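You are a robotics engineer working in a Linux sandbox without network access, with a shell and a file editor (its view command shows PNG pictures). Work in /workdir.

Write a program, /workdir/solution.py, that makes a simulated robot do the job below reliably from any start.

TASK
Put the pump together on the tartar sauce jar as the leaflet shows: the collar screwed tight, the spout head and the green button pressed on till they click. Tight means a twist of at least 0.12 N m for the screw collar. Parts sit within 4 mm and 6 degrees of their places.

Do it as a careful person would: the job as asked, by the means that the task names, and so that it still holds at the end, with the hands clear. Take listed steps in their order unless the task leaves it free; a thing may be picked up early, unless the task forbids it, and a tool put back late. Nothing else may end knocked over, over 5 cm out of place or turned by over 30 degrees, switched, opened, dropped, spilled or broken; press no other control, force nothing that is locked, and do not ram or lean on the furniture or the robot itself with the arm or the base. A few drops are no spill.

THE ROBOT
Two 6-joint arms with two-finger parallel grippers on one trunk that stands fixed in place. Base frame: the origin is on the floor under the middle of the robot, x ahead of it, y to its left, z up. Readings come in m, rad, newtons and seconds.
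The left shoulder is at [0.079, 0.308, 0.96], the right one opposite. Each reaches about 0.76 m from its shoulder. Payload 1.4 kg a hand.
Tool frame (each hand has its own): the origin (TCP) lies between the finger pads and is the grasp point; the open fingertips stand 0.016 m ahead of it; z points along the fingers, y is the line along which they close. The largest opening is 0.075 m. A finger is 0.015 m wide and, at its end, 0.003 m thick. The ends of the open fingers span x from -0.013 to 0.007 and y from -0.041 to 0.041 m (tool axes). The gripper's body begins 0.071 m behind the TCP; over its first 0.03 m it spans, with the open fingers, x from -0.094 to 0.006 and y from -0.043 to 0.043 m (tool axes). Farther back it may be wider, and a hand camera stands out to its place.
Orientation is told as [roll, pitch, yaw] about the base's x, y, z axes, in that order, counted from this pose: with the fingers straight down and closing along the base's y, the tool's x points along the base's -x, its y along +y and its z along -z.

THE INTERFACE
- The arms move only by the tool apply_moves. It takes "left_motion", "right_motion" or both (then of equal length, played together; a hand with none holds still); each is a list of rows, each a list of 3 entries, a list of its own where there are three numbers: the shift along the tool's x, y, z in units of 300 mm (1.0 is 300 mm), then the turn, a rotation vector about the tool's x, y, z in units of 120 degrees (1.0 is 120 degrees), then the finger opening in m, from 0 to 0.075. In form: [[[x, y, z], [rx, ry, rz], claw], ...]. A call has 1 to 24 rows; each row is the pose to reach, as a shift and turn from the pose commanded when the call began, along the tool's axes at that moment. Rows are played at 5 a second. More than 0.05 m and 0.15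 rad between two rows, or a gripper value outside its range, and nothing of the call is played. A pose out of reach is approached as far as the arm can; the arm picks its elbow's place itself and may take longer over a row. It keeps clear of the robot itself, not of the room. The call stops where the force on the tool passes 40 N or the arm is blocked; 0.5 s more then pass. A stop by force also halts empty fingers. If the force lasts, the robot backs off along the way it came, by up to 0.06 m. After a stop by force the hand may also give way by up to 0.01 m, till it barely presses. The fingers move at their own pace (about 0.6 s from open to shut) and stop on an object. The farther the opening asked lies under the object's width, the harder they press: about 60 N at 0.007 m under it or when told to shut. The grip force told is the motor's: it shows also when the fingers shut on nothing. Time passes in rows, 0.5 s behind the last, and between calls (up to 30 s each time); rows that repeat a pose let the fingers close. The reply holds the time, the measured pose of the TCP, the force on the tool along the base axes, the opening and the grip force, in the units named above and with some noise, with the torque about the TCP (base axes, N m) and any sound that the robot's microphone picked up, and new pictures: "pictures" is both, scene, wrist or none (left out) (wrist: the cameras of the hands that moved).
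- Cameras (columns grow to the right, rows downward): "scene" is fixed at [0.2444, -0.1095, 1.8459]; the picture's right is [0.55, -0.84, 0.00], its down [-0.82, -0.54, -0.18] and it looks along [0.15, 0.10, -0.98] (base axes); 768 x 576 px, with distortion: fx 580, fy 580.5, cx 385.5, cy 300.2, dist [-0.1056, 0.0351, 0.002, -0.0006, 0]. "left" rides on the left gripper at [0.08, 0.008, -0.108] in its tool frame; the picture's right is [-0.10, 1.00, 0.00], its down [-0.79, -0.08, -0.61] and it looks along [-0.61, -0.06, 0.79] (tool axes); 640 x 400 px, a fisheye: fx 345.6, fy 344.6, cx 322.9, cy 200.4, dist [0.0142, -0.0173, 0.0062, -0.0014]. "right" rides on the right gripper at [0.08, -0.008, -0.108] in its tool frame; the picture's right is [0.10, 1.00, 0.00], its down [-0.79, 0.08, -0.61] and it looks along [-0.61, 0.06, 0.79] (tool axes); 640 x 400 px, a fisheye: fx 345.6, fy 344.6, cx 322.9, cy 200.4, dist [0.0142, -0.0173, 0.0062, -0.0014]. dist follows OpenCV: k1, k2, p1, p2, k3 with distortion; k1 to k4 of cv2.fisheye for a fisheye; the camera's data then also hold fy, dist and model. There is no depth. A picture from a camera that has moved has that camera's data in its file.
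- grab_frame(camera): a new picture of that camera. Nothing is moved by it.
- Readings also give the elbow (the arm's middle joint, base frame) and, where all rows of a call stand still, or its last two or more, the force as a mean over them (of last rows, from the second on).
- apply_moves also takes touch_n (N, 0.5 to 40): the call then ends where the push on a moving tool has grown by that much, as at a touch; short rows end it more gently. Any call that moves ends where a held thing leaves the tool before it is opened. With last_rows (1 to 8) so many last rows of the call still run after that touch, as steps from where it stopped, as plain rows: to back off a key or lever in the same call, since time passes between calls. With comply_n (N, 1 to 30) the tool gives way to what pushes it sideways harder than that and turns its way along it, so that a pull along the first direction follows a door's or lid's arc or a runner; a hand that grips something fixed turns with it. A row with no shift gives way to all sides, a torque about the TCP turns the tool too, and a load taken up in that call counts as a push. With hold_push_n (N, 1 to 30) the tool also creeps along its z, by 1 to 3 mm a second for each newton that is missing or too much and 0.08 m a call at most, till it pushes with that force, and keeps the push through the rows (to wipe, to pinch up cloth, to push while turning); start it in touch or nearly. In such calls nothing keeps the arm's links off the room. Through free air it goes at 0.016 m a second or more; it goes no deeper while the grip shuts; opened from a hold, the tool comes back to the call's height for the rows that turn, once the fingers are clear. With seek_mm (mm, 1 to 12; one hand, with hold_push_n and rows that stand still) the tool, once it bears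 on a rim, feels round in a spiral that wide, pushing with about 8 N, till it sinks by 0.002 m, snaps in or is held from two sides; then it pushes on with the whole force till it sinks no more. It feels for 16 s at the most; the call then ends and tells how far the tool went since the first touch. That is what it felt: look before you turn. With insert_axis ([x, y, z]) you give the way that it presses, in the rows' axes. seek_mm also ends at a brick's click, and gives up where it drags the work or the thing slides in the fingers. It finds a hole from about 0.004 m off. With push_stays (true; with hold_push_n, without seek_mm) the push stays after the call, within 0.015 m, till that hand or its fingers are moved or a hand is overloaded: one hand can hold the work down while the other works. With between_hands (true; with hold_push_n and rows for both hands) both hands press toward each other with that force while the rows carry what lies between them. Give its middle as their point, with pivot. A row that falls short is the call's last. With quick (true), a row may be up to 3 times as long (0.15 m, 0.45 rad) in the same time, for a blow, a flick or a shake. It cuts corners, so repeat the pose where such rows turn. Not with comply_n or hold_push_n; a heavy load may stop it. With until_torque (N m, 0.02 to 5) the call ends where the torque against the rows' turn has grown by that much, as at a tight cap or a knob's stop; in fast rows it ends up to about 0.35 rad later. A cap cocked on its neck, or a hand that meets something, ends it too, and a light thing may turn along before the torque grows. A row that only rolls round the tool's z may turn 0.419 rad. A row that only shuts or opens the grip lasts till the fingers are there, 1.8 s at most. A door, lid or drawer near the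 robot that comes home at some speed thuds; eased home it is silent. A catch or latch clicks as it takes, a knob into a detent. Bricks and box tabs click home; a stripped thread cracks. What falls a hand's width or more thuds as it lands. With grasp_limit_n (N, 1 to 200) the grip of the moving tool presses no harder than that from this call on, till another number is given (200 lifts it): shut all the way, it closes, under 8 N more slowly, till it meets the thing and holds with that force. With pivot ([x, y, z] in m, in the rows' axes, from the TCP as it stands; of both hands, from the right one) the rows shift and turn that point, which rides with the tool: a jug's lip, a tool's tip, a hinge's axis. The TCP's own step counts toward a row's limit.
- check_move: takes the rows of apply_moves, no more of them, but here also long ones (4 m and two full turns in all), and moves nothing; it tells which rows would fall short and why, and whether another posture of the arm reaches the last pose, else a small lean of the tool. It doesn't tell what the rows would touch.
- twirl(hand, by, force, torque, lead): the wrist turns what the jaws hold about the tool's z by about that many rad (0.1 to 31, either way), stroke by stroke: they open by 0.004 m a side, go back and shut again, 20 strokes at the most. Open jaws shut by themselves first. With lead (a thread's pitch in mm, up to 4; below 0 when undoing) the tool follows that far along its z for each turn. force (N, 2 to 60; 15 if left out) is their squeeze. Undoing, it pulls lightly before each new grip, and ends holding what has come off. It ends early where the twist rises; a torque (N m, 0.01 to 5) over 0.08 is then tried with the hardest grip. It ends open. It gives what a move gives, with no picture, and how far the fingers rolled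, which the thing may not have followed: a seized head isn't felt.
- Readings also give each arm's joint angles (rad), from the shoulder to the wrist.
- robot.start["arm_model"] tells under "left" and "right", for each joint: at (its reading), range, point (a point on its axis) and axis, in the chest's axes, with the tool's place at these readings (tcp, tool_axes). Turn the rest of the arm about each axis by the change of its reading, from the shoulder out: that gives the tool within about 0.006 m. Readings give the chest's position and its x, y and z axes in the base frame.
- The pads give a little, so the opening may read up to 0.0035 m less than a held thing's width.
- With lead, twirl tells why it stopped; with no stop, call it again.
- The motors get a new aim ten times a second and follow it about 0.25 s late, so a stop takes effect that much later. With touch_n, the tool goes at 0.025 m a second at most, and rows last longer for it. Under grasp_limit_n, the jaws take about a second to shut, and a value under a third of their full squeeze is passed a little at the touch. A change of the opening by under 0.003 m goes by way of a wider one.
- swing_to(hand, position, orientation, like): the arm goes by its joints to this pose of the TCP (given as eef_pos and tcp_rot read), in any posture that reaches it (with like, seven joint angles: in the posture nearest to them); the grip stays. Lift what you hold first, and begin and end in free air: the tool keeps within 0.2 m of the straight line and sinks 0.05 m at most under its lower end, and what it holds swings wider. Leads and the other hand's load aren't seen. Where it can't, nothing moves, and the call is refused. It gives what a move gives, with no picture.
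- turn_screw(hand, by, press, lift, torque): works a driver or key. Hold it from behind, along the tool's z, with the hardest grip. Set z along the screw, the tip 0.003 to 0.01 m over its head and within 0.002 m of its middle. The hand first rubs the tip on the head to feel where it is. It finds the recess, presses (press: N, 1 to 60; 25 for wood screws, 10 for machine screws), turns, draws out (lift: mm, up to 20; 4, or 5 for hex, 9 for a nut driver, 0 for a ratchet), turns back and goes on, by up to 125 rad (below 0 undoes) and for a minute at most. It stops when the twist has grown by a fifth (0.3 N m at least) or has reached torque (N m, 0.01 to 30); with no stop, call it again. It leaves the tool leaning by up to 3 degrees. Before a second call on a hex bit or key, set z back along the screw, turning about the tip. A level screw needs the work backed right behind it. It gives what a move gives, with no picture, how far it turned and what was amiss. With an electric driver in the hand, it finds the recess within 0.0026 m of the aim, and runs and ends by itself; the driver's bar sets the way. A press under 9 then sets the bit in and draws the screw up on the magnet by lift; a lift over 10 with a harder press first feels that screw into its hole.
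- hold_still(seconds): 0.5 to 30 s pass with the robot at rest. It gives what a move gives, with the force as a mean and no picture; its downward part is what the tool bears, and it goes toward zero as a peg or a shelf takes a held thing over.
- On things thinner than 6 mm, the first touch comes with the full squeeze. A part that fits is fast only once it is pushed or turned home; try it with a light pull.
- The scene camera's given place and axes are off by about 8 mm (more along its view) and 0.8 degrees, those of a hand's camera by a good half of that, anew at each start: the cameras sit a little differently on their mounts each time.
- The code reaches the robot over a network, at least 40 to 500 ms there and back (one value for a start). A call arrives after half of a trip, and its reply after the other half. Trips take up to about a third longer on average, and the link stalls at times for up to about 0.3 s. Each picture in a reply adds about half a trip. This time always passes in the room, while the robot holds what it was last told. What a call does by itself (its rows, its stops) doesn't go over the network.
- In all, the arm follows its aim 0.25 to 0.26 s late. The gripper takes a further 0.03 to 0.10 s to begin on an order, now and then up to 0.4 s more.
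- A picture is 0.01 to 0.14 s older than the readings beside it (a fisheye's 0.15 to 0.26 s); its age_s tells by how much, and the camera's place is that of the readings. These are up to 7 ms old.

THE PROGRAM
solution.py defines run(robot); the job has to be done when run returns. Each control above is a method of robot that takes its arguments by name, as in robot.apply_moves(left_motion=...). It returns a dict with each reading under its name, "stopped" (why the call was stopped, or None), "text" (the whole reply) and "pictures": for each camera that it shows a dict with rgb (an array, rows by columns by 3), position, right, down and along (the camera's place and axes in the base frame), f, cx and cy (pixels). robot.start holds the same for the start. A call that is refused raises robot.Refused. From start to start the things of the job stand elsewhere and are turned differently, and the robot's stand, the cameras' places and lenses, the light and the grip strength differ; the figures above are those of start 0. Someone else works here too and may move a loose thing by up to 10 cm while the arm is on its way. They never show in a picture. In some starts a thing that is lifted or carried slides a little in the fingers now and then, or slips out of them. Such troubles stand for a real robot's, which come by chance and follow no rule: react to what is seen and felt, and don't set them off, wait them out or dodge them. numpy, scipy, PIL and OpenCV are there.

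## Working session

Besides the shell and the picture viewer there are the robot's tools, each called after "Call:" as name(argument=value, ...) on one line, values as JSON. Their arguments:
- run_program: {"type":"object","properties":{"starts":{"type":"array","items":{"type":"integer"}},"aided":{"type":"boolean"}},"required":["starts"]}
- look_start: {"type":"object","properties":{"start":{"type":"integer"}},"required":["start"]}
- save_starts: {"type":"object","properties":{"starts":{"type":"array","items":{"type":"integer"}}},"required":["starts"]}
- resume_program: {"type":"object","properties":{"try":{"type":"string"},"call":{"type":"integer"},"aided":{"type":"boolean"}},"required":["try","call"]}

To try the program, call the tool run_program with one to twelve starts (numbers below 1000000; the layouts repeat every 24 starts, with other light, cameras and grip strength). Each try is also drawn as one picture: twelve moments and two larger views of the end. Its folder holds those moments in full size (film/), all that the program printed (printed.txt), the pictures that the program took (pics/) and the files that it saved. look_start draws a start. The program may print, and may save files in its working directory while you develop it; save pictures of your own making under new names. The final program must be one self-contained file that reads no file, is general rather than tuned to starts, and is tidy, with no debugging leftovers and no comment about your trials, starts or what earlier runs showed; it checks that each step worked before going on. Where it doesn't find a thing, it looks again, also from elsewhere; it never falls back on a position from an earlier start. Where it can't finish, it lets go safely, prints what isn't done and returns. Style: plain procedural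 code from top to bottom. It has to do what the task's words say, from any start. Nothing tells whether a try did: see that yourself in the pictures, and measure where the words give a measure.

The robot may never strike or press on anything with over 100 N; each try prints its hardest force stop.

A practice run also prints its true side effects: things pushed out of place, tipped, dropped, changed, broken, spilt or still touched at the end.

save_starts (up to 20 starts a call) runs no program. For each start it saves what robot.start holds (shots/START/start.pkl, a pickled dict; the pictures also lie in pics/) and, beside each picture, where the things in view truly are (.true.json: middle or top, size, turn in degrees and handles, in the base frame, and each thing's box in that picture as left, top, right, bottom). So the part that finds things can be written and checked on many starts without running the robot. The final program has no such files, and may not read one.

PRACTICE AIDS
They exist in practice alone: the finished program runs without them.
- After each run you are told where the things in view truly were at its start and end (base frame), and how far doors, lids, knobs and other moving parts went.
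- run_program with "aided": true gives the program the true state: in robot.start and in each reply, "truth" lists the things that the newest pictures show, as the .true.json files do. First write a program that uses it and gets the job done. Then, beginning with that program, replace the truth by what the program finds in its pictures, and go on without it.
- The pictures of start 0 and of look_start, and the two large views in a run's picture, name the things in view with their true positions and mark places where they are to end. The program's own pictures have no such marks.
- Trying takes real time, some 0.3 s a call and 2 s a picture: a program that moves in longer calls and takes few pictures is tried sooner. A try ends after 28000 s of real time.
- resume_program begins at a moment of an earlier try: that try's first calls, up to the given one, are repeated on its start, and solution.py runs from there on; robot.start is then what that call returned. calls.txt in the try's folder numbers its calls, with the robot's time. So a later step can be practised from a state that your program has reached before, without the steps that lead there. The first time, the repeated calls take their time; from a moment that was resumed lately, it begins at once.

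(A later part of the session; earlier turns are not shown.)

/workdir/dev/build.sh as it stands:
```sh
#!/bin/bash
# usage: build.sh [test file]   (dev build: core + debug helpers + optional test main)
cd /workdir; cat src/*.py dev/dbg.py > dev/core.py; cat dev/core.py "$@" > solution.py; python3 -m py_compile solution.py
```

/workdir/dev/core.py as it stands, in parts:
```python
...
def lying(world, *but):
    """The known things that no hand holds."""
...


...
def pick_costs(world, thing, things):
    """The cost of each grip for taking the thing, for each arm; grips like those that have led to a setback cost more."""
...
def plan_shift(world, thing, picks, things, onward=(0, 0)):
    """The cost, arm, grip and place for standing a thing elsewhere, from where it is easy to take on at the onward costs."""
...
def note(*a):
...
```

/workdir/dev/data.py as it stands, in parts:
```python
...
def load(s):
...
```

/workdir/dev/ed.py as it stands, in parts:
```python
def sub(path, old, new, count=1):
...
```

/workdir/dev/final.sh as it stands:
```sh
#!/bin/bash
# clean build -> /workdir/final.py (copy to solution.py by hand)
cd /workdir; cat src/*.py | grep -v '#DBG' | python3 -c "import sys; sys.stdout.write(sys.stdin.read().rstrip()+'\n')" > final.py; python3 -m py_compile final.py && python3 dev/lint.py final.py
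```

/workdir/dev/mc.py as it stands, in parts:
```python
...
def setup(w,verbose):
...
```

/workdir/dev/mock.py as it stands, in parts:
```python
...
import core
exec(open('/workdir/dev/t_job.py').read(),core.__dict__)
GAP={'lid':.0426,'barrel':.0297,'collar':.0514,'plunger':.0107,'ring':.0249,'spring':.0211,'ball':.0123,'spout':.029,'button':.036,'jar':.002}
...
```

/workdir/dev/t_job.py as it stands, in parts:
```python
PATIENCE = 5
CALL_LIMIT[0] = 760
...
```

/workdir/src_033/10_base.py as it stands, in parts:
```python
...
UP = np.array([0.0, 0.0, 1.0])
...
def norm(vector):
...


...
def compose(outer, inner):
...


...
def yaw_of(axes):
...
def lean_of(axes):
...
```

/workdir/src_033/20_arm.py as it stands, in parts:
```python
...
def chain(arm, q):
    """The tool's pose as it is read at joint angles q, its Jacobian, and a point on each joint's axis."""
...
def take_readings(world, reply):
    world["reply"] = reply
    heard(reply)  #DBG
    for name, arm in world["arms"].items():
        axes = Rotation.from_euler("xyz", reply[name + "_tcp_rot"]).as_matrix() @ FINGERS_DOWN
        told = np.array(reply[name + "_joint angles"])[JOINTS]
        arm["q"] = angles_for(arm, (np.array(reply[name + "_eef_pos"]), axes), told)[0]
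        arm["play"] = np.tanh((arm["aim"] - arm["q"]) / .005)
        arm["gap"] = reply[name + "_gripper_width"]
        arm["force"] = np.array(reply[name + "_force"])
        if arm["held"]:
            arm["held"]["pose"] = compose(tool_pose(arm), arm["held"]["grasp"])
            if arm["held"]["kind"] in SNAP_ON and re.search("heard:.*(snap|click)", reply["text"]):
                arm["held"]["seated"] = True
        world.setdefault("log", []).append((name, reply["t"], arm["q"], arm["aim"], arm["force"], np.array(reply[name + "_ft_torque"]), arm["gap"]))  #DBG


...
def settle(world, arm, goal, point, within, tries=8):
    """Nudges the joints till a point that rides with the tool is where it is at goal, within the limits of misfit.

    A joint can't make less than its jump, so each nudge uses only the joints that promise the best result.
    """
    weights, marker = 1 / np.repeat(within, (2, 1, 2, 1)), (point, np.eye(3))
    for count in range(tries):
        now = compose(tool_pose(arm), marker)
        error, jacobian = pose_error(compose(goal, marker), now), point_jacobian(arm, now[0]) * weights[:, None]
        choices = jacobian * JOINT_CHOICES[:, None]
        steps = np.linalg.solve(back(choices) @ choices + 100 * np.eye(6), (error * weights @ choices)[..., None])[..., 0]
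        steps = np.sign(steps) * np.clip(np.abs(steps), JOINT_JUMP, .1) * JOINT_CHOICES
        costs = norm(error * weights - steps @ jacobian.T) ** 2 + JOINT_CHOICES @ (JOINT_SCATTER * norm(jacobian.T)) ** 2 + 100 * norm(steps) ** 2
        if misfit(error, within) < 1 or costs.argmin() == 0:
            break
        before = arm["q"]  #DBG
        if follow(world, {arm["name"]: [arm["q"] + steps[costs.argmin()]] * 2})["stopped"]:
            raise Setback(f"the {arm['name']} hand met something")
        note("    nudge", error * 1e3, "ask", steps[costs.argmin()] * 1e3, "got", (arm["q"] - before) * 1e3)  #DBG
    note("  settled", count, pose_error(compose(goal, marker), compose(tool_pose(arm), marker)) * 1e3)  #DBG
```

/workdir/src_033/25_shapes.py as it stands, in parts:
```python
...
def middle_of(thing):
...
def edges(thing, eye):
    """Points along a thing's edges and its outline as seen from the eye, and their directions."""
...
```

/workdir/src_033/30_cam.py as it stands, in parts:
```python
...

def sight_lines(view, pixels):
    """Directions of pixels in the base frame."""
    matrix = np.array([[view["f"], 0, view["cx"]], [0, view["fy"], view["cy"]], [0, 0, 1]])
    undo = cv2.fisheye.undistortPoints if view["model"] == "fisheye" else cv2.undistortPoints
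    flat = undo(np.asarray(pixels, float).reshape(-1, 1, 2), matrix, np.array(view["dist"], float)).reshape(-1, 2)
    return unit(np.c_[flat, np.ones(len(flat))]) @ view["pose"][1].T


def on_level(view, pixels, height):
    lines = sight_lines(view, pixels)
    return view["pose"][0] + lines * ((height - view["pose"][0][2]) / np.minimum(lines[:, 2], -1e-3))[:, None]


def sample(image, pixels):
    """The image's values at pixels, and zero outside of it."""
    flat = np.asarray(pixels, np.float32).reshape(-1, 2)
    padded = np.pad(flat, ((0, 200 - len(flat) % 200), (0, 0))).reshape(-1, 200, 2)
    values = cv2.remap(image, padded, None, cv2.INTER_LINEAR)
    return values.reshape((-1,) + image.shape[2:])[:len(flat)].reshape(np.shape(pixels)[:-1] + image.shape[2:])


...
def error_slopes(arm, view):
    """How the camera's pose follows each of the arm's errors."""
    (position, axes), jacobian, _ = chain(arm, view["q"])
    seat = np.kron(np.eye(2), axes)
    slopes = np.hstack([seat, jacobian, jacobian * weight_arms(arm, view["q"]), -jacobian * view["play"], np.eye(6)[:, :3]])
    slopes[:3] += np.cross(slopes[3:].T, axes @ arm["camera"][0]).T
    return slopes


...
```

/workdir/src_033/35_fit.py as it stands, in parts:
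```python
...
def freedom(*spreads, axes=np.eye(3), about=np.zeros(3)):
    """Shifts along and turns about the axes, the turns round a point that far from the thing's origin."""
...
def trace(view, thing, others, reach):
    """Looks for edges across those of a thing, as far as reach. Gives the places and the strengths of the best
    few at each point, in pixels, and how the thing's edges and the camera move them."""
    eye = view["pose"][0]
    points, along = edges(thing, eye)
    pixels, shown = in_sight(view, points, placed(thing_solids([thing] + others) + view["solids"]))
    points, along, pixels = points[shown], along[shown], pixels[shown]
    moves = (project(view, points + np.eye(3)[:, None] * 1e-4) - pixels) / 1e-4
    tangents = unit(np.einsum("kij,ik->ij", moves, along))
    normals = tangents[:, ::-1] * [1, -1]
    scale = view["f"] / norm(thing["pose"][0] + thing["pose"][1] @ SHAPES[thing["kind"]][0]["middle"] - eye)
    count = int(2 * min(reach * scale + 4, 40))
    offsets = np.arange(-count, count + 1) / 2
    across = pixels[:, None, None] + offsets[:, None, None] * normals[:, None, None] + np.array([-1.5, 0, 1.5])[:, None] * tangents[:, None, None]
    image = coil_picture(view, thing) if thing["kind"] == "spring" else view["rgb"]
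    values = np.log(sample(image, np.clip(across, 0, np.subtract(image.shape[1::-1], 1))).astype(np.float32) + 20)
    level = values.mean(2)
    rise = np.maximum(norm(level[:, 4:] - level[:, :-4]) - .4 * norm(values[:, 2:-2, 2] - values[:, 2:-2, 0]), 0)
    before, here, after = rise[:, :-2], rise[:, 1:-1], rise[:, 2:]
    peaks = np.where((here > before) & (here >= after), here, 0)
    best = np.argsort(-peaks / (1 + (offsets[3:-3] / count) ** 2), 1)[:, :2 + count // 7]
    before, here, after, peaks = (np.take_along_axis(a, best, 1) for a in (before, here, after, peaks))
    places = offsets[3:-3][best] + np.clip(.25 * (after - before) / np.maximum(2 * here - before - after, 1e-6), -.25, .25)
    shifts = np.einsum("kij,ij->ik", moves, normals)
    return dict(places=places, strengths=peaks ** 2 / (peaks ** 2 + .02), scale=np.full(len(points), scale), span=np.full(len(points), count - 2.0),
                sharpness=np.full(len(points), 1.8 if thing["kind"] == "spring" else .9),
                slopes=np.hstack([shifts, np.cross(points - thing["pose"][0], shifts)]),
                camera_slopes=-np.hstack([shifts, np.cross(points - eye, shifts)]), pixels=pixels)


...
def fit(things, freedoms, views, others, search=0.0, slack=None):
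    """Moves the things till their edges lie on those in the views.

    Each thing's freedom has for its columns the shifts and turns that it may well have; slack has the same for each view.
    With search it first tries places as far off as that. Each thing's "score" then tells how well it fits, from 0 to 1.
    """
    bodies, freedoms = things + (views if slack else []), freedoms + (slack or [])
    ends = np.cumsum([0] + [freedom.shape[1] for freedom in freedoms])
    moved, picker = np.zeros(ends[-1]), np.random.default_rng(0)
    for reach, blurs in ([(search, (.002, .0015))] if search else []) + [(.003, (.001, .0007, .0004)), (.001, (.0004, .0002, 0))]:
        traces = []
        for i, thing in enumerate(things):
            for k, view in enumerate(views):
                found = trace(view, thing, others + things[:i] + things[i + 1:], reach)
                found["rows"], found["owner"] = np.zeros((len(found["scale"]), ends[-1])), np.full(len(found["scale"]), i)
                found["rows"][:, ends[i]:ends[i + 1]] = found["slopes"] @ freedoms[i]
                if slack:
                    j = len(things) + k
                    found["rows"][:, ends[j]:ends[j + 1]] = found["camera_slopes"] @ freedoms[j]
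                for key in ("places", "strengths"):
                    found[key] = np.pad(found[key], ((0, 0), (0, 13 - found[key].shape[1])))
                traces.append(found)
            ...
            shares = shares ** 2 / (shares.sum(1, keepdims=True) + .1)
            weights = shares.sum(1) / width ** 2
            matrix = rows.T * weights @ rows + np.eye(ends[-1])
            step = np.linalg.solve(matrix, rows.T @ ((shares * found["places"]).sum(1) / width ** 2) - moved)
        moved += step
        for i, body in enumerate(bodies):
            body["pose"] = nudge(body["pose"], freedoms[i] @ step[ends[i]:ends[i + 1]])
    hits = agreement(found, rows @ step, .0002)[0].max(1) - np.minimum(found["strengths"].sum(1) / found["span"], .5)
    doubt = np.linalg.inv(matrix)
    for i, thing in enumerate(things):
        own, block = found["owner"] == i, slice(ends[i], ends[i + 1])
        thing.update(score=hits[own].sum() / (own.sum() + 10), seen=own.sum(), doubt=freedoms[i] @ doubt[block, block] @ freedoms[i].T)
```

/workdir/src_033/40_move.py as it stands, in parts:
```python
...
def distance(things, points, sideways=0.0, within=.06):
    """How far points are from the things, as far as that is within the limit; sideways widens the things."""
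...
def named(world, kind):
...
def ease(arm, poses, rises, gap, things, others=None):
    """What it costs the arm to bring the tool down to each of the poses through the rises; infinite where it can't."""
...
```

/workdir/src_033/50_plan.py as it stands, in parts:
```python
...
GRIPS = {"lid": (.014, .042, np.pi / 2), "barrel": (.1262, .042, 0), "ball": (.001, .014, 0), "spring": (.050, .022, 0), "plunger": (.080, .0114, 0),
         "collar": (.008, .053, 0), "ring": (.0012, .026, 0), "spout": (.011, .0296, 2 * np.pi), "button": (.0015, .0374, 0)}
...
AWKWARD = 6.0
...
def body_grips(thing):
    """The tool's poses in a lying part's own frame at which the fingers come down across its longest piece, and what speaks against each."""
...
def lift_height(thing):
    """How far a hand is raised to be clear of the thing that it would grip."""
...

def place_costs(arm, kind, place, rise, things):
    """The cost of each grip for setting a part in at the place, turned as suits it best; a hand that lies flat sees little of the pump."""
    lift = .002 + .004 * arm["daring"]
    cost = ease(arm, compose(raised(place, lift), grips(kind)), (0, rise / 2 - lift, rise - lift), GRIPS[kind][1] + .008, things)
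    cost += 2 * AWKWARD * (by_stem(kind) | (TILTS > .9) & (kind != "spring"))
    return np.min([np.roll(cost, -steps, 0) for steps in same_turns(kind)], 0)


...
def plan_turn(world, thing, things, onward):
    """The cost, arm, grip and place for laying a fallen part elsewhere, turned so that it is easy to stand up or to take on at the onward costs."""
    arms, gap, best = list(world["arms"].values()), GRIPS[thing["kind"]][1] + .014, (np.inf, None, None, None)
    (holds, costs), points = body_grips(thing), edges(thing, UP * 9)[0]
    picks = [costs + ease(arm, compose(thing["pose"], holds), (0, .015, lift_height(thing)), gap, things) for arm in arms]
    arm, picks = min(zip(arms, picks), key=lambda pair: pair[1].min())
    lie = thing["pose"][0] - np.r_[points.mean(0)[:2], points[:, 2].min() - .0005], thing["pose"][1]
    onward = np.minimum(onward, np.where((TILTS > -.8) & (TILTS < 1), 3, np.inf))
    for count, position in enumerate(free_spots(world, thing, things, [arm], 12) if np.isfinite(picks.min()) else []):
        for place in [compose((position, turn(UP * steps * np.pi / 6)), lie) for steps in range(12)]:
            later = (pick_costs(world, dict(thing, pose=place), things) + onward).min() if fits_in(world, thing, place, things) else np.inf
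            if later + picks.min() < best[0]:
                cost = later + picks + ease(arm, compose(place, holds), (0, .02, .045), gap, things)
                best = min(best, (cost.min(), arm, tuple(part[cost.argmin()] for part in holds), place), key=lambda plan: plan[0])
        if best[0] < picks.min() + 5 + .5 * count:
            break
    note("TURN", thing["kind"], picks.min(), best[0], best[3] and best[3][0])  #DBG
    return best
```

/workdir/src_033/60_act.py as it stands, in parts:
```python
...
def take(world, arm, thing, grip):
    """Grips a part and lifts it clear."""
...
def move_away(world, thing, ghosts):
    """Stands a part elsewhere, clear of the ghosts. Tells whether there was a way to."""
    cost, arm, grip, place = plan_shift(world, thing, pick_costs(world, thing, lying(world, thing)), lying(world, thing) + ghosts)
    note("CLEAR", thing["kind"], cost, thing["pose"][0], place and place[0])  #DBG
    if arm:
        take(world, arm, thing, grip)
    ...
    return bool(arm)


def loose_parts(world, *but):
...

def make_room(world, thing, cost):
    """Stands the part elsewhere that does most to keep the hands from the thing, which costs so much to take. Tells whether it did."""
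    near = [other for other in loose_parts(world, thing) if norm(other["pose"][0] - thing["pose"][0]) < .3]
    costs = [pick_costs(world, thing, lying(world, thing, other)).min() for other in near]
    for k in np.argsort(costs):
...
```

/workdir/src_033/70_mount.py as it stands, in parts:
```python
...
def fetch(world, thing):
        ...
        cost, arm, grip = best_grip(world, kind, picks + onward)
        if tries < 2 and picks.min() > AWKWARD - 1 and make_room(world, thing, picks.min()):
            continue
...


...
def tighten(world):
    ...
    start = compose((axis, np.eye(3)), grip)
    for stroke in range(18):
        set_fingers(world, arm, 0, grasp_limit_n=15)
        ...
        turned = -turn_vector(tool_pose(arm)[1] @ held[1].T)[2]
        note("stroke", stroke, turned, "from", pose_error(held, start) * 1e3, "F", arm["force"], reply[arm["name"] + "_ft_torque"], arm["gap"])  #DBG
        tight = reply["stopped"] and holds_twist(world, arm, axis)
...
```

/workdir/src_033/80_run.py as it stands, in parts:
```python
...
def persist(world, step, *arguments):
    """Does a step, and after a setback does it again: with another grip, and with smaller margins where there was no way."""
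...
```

```bash
cd /workdir; grep -n "on_level" dev/*.py | grep -v core.py | cut -c1-100 | head -5; cat > /tmp/e1.py <<'EOF'
import sys; sys.path.insert(0,'/workdir/dev')
from ed import *
sub('30_cam.py', '''def on_level(view, pixels, height):
    lines = sight_lines(view, pixels)
    return view["pose"][0] + lines * ((height - view["pose"][0][2]) / np.minimum(lines[:, 2], -1e-3))[:, None]


''', '')
sub('20_arm.py', '    world["reply"] = reply\n', '    world["reply"] = reply  #DBG\n')
sub('35_fit.py', '''    doubt = np.linalg.inv(matrix)
    for i, thing in enumerate(things):
        own, block = found["owner"] == i, slice(ends[i], ends[i + 1])
        thing.update(score=hits[own].sum() / (own.sum() + 10), seen=own.sum(), doubt=freedoms[i] @ doubt[block, block] @ freedoms[i].T)''',
'''    for i, thing in enumerate(things):
        own = found["owner"] == i
        thing.update(score=hits[own].sum() / (own.sum() + 10), seen=own.sum())''')
sub('35_fit.py', 'shifts)]), pixels=pixels)', 'shifts)]))')
sub('35_fit.py', '[freedom.shape[1] for freedom in freedoms]', '[columns.shape[1] for columns in freedoms]')
sub('20_arm.py', '''    for count in range(tries):
        now =''', '''    count = -1  #DBG
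    for _ in range(tries):
        count += 1  #DBG
        now =''')
sub('30_cam.py', '(position, axes), jacobian, _ = chain(arm, view["q"])', '(_, axes), jacobian, _ = chain(arm, view["q"])')
sub('60_act.py', '''    cost, arm, grip, place = plan_shift(world, thing, pick_costs(world, thing, lying(world, thing)), lying(world, thing) + ghosts)
    note("CLEAR", thing["kind"], cost,''', '''    _, arm, grip, place = plan_shift(world, thing, pick_costs(world, thing, lying(world, thing)), lying(world, thing) + ghosts)
    note("CLEAR", thing["kind"], _,''')
sub('70_mount.py', 'for stroke in range(18):', 'for _ in range(18):')
sub('70_mount.py', 'note("stroke", stroke,', 'note("stroke", _,')
EOF
python3 /tmp/e1.py; dev/final.sh | grep -v shadows
```

```text
unused top: ['sight_lines']
2398 lines; longest 189
```

```bash
cd /workdir; cat > /tmp/e2.py <<'EOF'
import sys; sys.path.insert(0,'/workdir/dev')
s=open('/workdir/src/30_cam.py').read()
a=s.index('def sight_lines'); b=s.index('def sample')
open('/workdir/src/30_cam.py','w').write(s[:a]+s[b:])
EOF
python3 /tmp/e2.py; dev/final.sh | grep -v shadows; sed -i 's/^PATIENCE = 5/PATIENCE = 8/; s/= 760/= 900/' dev/t_job.py; dev/build.sh dev/t_job.py; cat dev/mc.py; ls runs/033_start112 runs/033_start124; grep -n -E "SETBACK|FETCH|TURN|grip |DROP" runs/033_start112/notes.txt runs/033_start118/notes.txt runs/033_start124/notes.txt | cut -c1-200 | grep -E "spring|spout"
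```

```text
unused top: []
2390 lines; longest 189
from mock import *
import mock
def setup(w,verbose):
    log=[]
    w['elbow room']=0.;w['troubles']=(core.Setback,);w['shots']=[]
    core.note=(lambda *a:(log.append(a),print(*[round(float(x),4) if isinstance(x,(float,np.floating)) else x for x in a]))) if verbose else lambda *a:log.append(a)
    m=w['robot']=Mock(w);take_readings(w,m.reply())
    def look(world,*arms):
        return [dict(name=a['name'],pose=compose(tool_pose(a),a['camera']),ties=50) for a in arms]
    def fit(things,*a,**k):
        for t in things: t.update(score=.3,seen=100)
    def locate(world,kind):
        t=[t for t in world['things'] if t['kind']==kind and not t.get('seated')][0];t['lost']=False;return t
    def search(world,kind,lost=None): lost['lost']=False;return lost
    core.look,core.fit,core.read_label,core.locate,core.search=look,fit,lambda *a:None,locate,search
    core.look_down=lambda w:{}
    return log
def fallen(w,t,rng,upright):
    k=t['kind'];jar=named(w,'jar');others=lying(w,t)
    for _ in range(200):
        f=rng.uniform(.1,.9);p=t['pose'][0]*(1-f)+jar['pose'][0]*f+rng.normal(size=3)*.04
        lean={'barrel':1.52,'spring':np.pi/2,'plunger':1.635,'collar':np.pi/2,'ring':np.pi/2}.get(k,0)*(not upright)
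        R=turn(UP*rng.uniform(0,7))@(turn([0,-.1,0])@turn([rng.choice([-1,1])*1.62,0,0]) if k=='spout' and not upright else turn([0,lean,0]))
        g=dict(t,pose=(p-R@SHAPES[k][0]['middle'],R));P=edges(g,UP*9)[0];fl=floor_height(others,P)
        g['pose']=raised(g['pose'],fl.max()-P[:,2].min()+.0005);P=edges(g,UP*9)[0]
        if k=='ball': g['pose']=np.r_[p[:2],fl.max()],np.eye(3);P=edges(g,UP*9)[0]
        if np.ptp(fl)==0 and fl.max()<.75 and distance([o for o in others if 'board' not in o['kind']],P).min()>.001 and distance(others,P+UP*.002).min()>0 and inland(w,P).min()>0:
            t['pose']=g['pose'];tidy_axes(t);return
if __name__=='__main__':
  v='-v' in sys.argv;up='-u' in sys.argv;args=[a for a in sys.argv[1:] if a[0]!='-']
  for kind in args[0].split(','):
    before={'lid':'drawing','barrel':'the_lid_in','ball':'the_barrel_in','spring':'the_ball_in','plunger':'the_spring_in','collar':'the_plunger_in','ring':'screwing','spout':'the_ring_in','button':'the_spout_in'}[kind]
    for n in map(int,args[1:]):
        s=60+n%12;fs=sorted(glob.glob(f'/workdir/runs/030_start{s}/cp*{before}*.pkl'))
        if not fs: continue
        w=pickle.load(open(fs[-1],'rb'));log=setup(w,v);core.label_side=lambda w:0;t=core.locate(w,kind);fallen(w,t,np.random.default_rng(n),up);p=middle_of(t)[:2].copy();ax=np.degrees(np.arctan2(*t['pose'][1][1::-1,2]))
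        mock.GAP['spout']=.029
        if kind=='spout':
            tk=core.__dict__.setdefault('_take',core.take)
            def take(world,arm,thing,grip): mock.GAP['spout']=2*gripped_piece('spout',grip)[0]['radius']-.001;tk(world,arm,thing,grip)
            core.take=take
        t0=time.process_time();ok='OK';import io,contextlib
        try:
            with contextlib.redirect_stdout(sys.stdout if v else io.StringIO()): core.persist(w,core.mount,kind,1)
        except core.Setback as e: ok='FAIL'
        except Exception: ok='CRASH';traceback.print_exc()
        print(kind,n,ok,p,'ax %.0f'%ax,'jar %.0f'%(norm(p-named(w,'jar')['pose'][0][:2])*1e3),*['%s%.1f%s'%(a[3][0],a[2],'>%.1f'%a[5] if np.isfinite(a[5]) else '') for a in log if a[0]=='FETCH'],*[a[1] for a in log if a[0]=='CLEAR'],*['T%.1f/%.1f'%a[2:4] for a in log if a[0]=='TURN'][-2:],*{str(a[1])[-28:] for a in log if a[0]=='SETBACK'},'%.0fs'%(time.process_time()-t0),flush=True)
runs/033_start112:
calls.txt
cp131_barrel.pkl
cp141_spring_taken.pkl
cp179_spring.pkl
cp200_spout_taken.pkl
cp239_spout.pkl
cp239_spout_taken.pkl
cp41_lid_taken.pkl
cp88_barrel_taken.pkl
film
film.png
notes.txt
pics
printed.txt
solution.py
texts.txt

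runs/033_start124:
calls.txt
cp102_spring.pkl
cp114_plunger_taken.pkl
cp157_plunger_taken.pkl
cp177_plunger.pkl
cp185_spout_taken.pkl
cp19_lid_taken.pkl
cp238_spout.pkl
cp43_barrel_taken.pkl
cp63_barrel.pkl
cp70_spring_taken.pkl
cp89_spring_taken.pkl
film
film.png
notes.txt
pics
printed.txt
solution.py
texts.txt
runs/033_start112/notes.txt:217:grip spring [1.64 1.09] [90. 23.]
runs/033_start112/notes.txt:218:FETCH spring 1.0903 right shift inf
runs/033_start112/notes.txt:231:FORCED DROP spring [ 0.33 -0.04  0.84]
runs/033_start112/notes.txt:232:SETBACK the spring slipped out of the fingers 
runs/033_start112/notes.txt:249:grip spring [inf inf] [  0. -80.]
runs/033_start112/notes.txt:250:TURN spring inf inf None
runs/033_start112/notes.txt:251:FETCH spring inf left shift inf
runs/033_start112/notes.txt:252:SETBACK there is no way to take the spring to its place 
runs/033_start112/notes.txt:253:grip spring [inf inf] [  0. -80.]
runs/033_start112/notes.txt:254:TURN spring inf inf None
runs/033_start112/notes.txt:255:FETCH spring inf left shift inf
runs/033_start112/notes.txt:256:SETBACK there is no way to take the spring to its place 
runs/033_start112/notes.txt:273:grip spring [inf inf] [  0. -80.]
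runs/033_start112/notes.txt:274:TURN spring inf inf None
runs/033_start112/notes.txt:275:FETCH spring inf left shift inf
runs/033_start112/notes.txt:276:SETBACK there is no way to take the spring to its place 
runs/033_start112/notes.txt:277:grip spring [inf inf] [  0. -80.]
runs/033_start112/notes.txt:278:TURN spring inf inf None
runs/033_start112/notes.txt:279:FETCH spring inf left shift inf
runs/033_start112/notes.txt:280:SETBACK there is no way to take the spring to its place 
runs/033_start112/notes.txt:282:grip spout [inf inf] [  0. -80.]
runs/033_start112/notes.txt:283:grip spout [ inf 1.09] [0. 0.]
runs/033_start112/notes.txt:284:FETCH spout inf left shift 2.7521
runs/033_start112/notes.txt:299:grip spout [ inf 2.48] [180.  36.]
runs/033_start112/notes.txt:300:FETCH spout 2.4753 right shift inf
runs/033_start112/notes.txt:312:FORCED DROP spout [ 0.44 -0.27  0.92]
runs/033_start112/notes.txt:313:SETBACK the spout slipped out of the fingers 
runs/033_start112/notes.txt:328:grip spout [  inf 18.21] [90. 55.]
runs/033_start112/notes.txt:329:grip spout [ inf 6.98] [90. 55.]
runs/033_start112/notes.txt:330:FETCH spout 18.2066 right shift 8.981
runs/033_start112/notes.txt:346:grip spout [ inf 1.95] [180.  36.]
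runs/033_start112/notes.txt:347:FETCH spout 1.9478 right shift inf
runs/033_start118/notes.txt:147:grip spring [1.09 1.59] [345.  16.]
runs/033_start118/notes.txt:148:FETCH spring 1.0859 left shift inf
runs/033_start118/notes.txt:161:FORCED DROP spring [0.33 0.07 0.92]
runs/033_start118/notes.txt:162:SETBACK the spring slipped out of the fingers 
runs/033_start118/notes.txt:179:grip spring [inf inf] [  0. -80.]
runs/033_start118/notes.txt:180:TURN spring inf inf None
runs/033_start118/notes.txt:181:FETCH spring inf left shift inf
runs/033_start118/notes.txt:182:SETBACK there is no way to take the spring to its place 
runs/033_start118/notes.txt:183:grip spring [inf inf] [  0. -80.]
runs/033_start118/notes.txt:184:TURN spring inf inf None
runs/033_start118/notes.txt:185:FETCH spring inf left shift inf
runs/033_start118/notes.txt:186:SETBACK there is no way to take the spring to its place 
runs/033_start118/notes.txt:203:grip spring [inf inf] [  0. -80.]
runs/033_start118/notes.txt:204:TURN spring inf inf None
runs/033_start118/notes.txt:205:FETCH spring inf left shift inf
runs/033_start118/notes.txt:206:SETBACK there is no way to take the spring to its place 
runs/033_start118/notes.txt:207:grip spring [inf inf] [  0. -80.]
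runs/033_start118/notes.txt:208:TURN spring inf inf None
runs/033_start118/notes.txt:209:FETCH spring inf left shift inf
runs/033_start118/notes.txt:210:SETBACK there is no way to take the spring to its place 
runs/033_start118/notes.txt:212:grip spout [  inf 16.15] [105.  30.]
runs/033_start118/notes.txt:213:grip spout [inf 1.1] [0. 0.]
runs/033_start118/notes.txt:214:FETCH spout 16.148 right shift 2.5394
runs/033_start118/notes.txt:229:grip spout [ inf 2.24] [180.  30.]
runs/033_start118/notes.txt:230:FETCH spout 2.2437 right shift inf
runs/033_start118/notes.txt:242:FORCED DROP spout [ 0.47 -0.19  0.91]
runs/033_start118/notes.txt:243:SETBACK the spout slipped out of the fingers 
runs/033_start118/notes.txt:260:grip spout [ inf 1.74] [180.  36.]
runs/033_start118/notes.txt:261:FETCH spout 1.7376 right shift inf
runs/033_start124/notes.txt:108:grip spring [0.91  inf] [ 0. 16.]
runs/033_start124/notes.txt:109:FETCH spring 0.9053 left shift inf
runs/033_start124/notes.txt:122:FORCED DROP spring [0.48 0.19 0.94]
runs/033_start124/notes.txt:123:SETBACK the spring slipped out of the fingers 
runs/033_start124/notes.txt:130:grip spring [4.88  inf] [180. -60.]
runs/033_start124/notes.txt:131:FETCH spring 4.8759 left shift inf
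runs/033_start124/notes.txt:163:DROP spring 0.251 50
runs/033_start124/notes.txt:263:grip spout [3.71 2.91] [15. 42.]
runs/033_start124/notes.txt:264:FETCH spout 2.909 right shift inf
runs/033_start124/notes.txt:278:FORCED DROP spout [0.38 0.04 0.97]
runs/033_start124/notes.txt:279:SETBACK the spout slipped out of the fingers 
runs/033_start124/notes.txt:311:grip spout [inf inf] [  0. -80.]
runs/033_start124/notes.txt:312:TURN spout 0.4054 inf None
runs/033_start124/notes.txt:313:FETCH spout inf left shift inf
runs/033_start124/notes.txt:314:SETBACK there is no way to take the spout to its place 
runs/033_start124/notes.txt:315:grip spout [inf inf] [  0. -80.]
runs/033_start124/notes.txt:316:TURN spout 0.4054 inf None
runs/033_start124/notes.txt:317:FETCH spout inf left shift inf
runs/033_start124/notes.txt:318:SETBACK there is no way to take the spout to its place 
runs/033_start124/notes.txt:335:grip spout [inf inf] [  0. -80.]
runs/033_start124/notes.txt:336:TURN spout 0.4095 inf None
runs/033_start124/notes.txt:337:FETCH spout inf left shift inf
runs/033_start124/notes.txt:338:SETBACK there is no way to take the spout to its place 
runs/033_start124/notes.txt:339:grip spout [inf inf] [  0. -80.]
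runs/033_start124/notes.txt:340:TURN spout 0.4095 inf None
runs/033_start124/notes.txt:341:FETCH spout inf left shift inf
runs/033_start124/notes.txt:342:SETBACK there is no way to take the spout to its place 
```

```bash
cd /workdir/dev; cat > /tmp/a1.py <<'EOF'
import sys; sys.path.insert(0,'/workdir/dev')
from mc import *
for f in ['033_start112/cp179_spring', glob.glob('/workdir/runs/033_start118/cp*_spring.pkl')[0][14:-4]]:
    w=pickle.load(open(f'/workdir/runs/{f}.pkl','rb'));setup(w,False)
    t=named(w,'spring');print(f,'spring',middle_of(t)*1e3,t['pose'][1][:,2],'jar',named(w,'jar')['pose'][0]*1e3,np.degrees(yaw_of(named(w,'jar')['pose'][1])),'front',w['front'])
    print('dist to jar',distance([named(w,'jar')],edges(t,UP*9)[0]).min())
    for arm in w['arms'].values():
        arm['daring']=2
        print(arm['name'],arm['range'].T)
        holds,c=body_grips(t)
        for things,n in ((lying(w,t),'all'),([],'none')):
            print(n,(c+ease(arm,compose(t['pose'],holds),(0,.015,.055),.036,things)).min(), pick_costs(w,t,things).min((1,2)))
w=pickle.load(open(f'/workdir/runs/033_start124/cp238_spout.pkl','rb'));setup(w,False)
t=named(w,'spout');print(t['pose'][0]*1e3,t['pose'][1],named(w,'jar')['pose'][0])
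print(pick_costs(w,t,[]).min((1,2)),pick_costs(w,t,lying(w,t)).min((1,2)))
EOF
timeout 120 python3 /tmp/a1.py; ls ../runs/033_start112/film ../runs/033_start124/film
```

```text
033_start112/cp179_spring spring [275.19 -72.53 751.29] [-0.83 -0.55 -0.03] jar [452.48 -61.52 739.93] 1.2914621688764294 front (np.float64(-0.009999999999999995), np.float64(0.2549809767296148))
dist to jar 0.06
left [[-2.58 -1.54  0.03 -1.54  0.03 -2.06]
 [ 3.02  2.06  3.05  1.54  3.11  2.06]]
all inf [inf inf]
none 0.4082140528439897 [inf inf]
right [[-2.58 -1.54  0.03 -1.54  0.03 -2.06]
 [ 3.02  2.06  3.05  1.54  3.11  2.06]]
all inf [inf inf]
none 0.2431717131243326 [inf inf]
033_start118/cp141_spring spring [284.3   26.43 754.73] [-0.94 -0.34  0.04] jar [411.22  25.86 740.65] 0.4868593097019169 front (np.float64(0.010000000000000009), np.float64(0.2592720896564723))
dist to jar 0.02827649
left [[-2.58 -1.54  0.03 -1.54  0.03 -2.06]
 [ 3.02  2.06  3.05  1.54  3.11  2.06]]
all inf [inf inf]
none 0.036385227448831436 [inf inf]
right [[-2.58 -1.54  0.03 -1.54  0.03 -2.06]
 [ 3.02  2.06  3.05  1.54  3.11  2.06]]
all inf [inf inf]
none 0.21065191487511925 [inf inf]
[398.66 -74.22 780.01] [[ 0.81  0.36  0.46]
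 [ 0.56 -0.72 -0.42]
 [ 0.18  0.6  -0.78]] [0.42 0.13 0.74]
[inf inf] [inf inf]
../runs/033_start112/film:
00_0s.png
01_30s.png
02_82s.png
03_115s.png
04_149s.png
05_188s.png
06_227s.png
07_285s.png
08_356s.png
09_427s.png
10_510s.png
11_598s.png

../runs/033_start124/film:
00_0s.png
01_25s.png
02_84s.png
03_112s.png
04_141s.png
05_176s.png
06_230s.png
07_275s.png
08_328s.png
09_415s.png
10_502s.png
11_553s.png
```

```bash
cd /workdir/dev; cat > /tmp/a1.py <<'EOF'
import sys; sys.path.insert(0,'/workdir/dev')
from mc import *
for f in ['033_start112/cp179_spring', '033_start118/cp141_spring']:
    w=pickle.load(open(f'/workdir/runs/{f}.pkl','rb'));setup(w,False)
    t=named(w,'spring')
    for arm in w['arms'].values():
        arm['daring']=2
        holds,c=body_grips(t)
        for o in lying(w,t):
            v=(c+ease(arm,compose(t['pose'],holds),(0,.015,.055),.036,[o])).min()
            if v>.6: print(f,arm['name'],o['kind'],o['pose'][0]*1e3,v)
EOF
timeout 120 python3 /tmp/a1.py
```

```text
033_start112/cp179_spring left collar [ 299.73 -105.66  740.05] inf
033_start112/cp179_spring right collar [ 299.73 -105.66  740.05] inf
033_start118/cp141_spring left jar [411.22  25.86 740.65] inf
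033_start118/cp141_spring left lid [410.31  28.   858.18] inf
033_start118/cp141_spring left barrel [410.28  27.18 774.14] 1.0240686723661148
033_start118/cp141_spring right jar [411.22  25.86 740.65] inf
033_start118/cp141_spring right lid [410.31  28.   858.18] inf
033_start118/cp141_spring right barrel [410.28  27.18 774.14] 1.2314458816768956
```

View /workdir/runs/033_start112/film/11_598s.png

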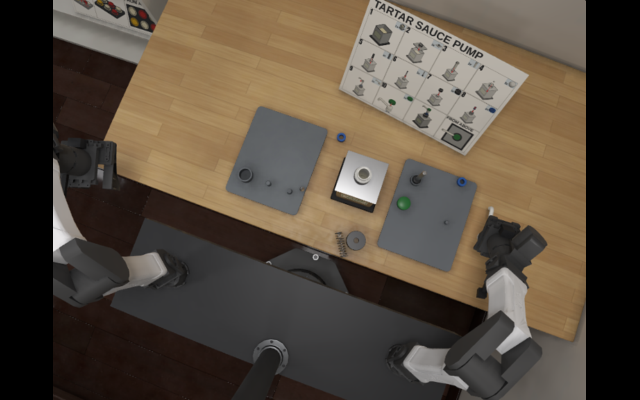

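View /workdir/runs/033_start124/film/11_553s.png

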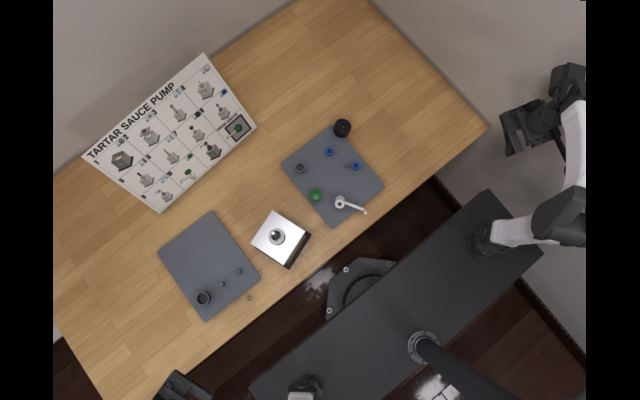

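```bash
cd /workdir; cat > /tmp/e3.py <<'EOF'
import sys; sys.path.insert(0,'/workdir/dev')
from ed import *
sub('50_plan.py', '''def place_costs(''', '''def body_costs(world, thing, things):
    """The cost of each of a lying part's body grips, for each arm."""
    holds, costs = body_grips(thing)
    return np.array([costs + ease(arm, compose(thing["pose"], holds), (0, .015, lift_height(thing)), GRIPS[thing["kind"]][1] + .014, things) for arm in world["arms"].values()])


def take_cost(world, thing, things):
    """The least that it costs to take the thing in any way."""
    cost = pick_costs(world, thing, things).min()
    return min(cost, body_costs(world, thing, things).min() + 2 * AWKWARD) if cost > 2 * AWKWARD and lean_of(thing["pose"][1]) > 1 else cost


def place_costs(''')
sub('50_plan.py', '''    (holds, costs), points = body_grips(thing), edges(thing, UP * 9)[0]
    picks = [costs + ease(arm, compose(thing["pose"], holds), (0, .015, lift_height(thing)), gap, things) for arm in arms]
    arm, picks = min(zip(arms, picks), key''', '''    holds, points = body_grips(thing)[0], edges(thing, UP * 9)[0]
    arm, picks = min(zip(arms, body_costs(world, thing, things)), key''')
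sub('60_act.py', '''def make_room(world, thing, cost):
    """Stands the part elsewhere that does most to keep the hands from the thing, which costs so much to take. Tells whether it did."""
    near = [other for other in loose_parts(world, thing) if norm(other["pose"][0] - thing["pose"][0]) < .3]
    costs = [pick_costs(world, thing, lying(world, thing, other)).min() for other in near]''',
'''def make_room(world, thing):
    """Stands the part elsewhere that does most to keep the hands from the thing. Tells whether it did."""
    near = [other for other in loose_parts(world, thing) if norm(other["pose"][0] - thing["pose"][0]) < .3]
    cost, costs = take_cost(world, thing, lying(world, thing)), [take_cost(world, thing, lying(world, thing, other)) for other in near]''')
sub('70_mount.py', 'make_room(world, thing, picks.min())', 'make_room(world, thing)')
EOF
python3 /tmp/e3.py; dev/final.sh | grep -v shadows; dev/build.sh dev/t_job.py; cd dev; cat > /tmp/a1.py <<'EOF'
import sys; sys.path.insert(0,'/workdir/dev')
from mc import *
w=pickle.load(open(f'/workdir/runs/033_start112/cp179_spring.pkl','rb'));log=setup(w,False);core.label_side=lambda w:0
try: core.persist(w,core.mount,'spring',1);print('OK')
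except core.Setback as e: print('FAIL',e)
for a in log:
    if a[0] in('FETCH','TURN','CLEAR'): print(*a)
EOF
(timeout 200 python3 /tmp/a1.py &  timeout 100 python3 mock.py 3 9; wait)
```

```text
unused top: []
2401 lines; longest 189
OK
CLEAR collar 0.8480516777134677 [ 0.3  -0.11  0.74] [ 0.36 -0.28  0.75]
TURN spring 1.34014015767603 5.855560277875942 [ 0.31 -0.08  0.75]
FETCH spring inf left shift 5.855560277875942
FETCH spring 3.755291079810502 right shift inf
L 3 OK sim 669 calls 256 pics 81 cpu 12
    goal [([0.44, 0.05], 0.45, 0.51)] drags [('left', 0.6)] clear [('ring', 0.2), ('button', 0.3), ('spout', 1.1)]
     lid:l1.5 barrel:l0.5 ball:l0.7 spring:l1.0 plunger:r1.7 collar:r1.9 ring:r2.7 ring:l1.4 spout:r3.3 button:l0.8
L 9 OK sim 588 calls 231 pics 77 cpu 12
    goal [([0.45, -0.02], 0.48, 0.5)] drags [('right', 1.3)] clear [('collar', 0.8)]
     lid:l1.5 barrel:l0.9 ball:l1.0 spring:l1.3 plunger:r1.6 collar:r1.4 ring:r1.4 ring:l2.3 spout:r1.4 button:r1.0
```

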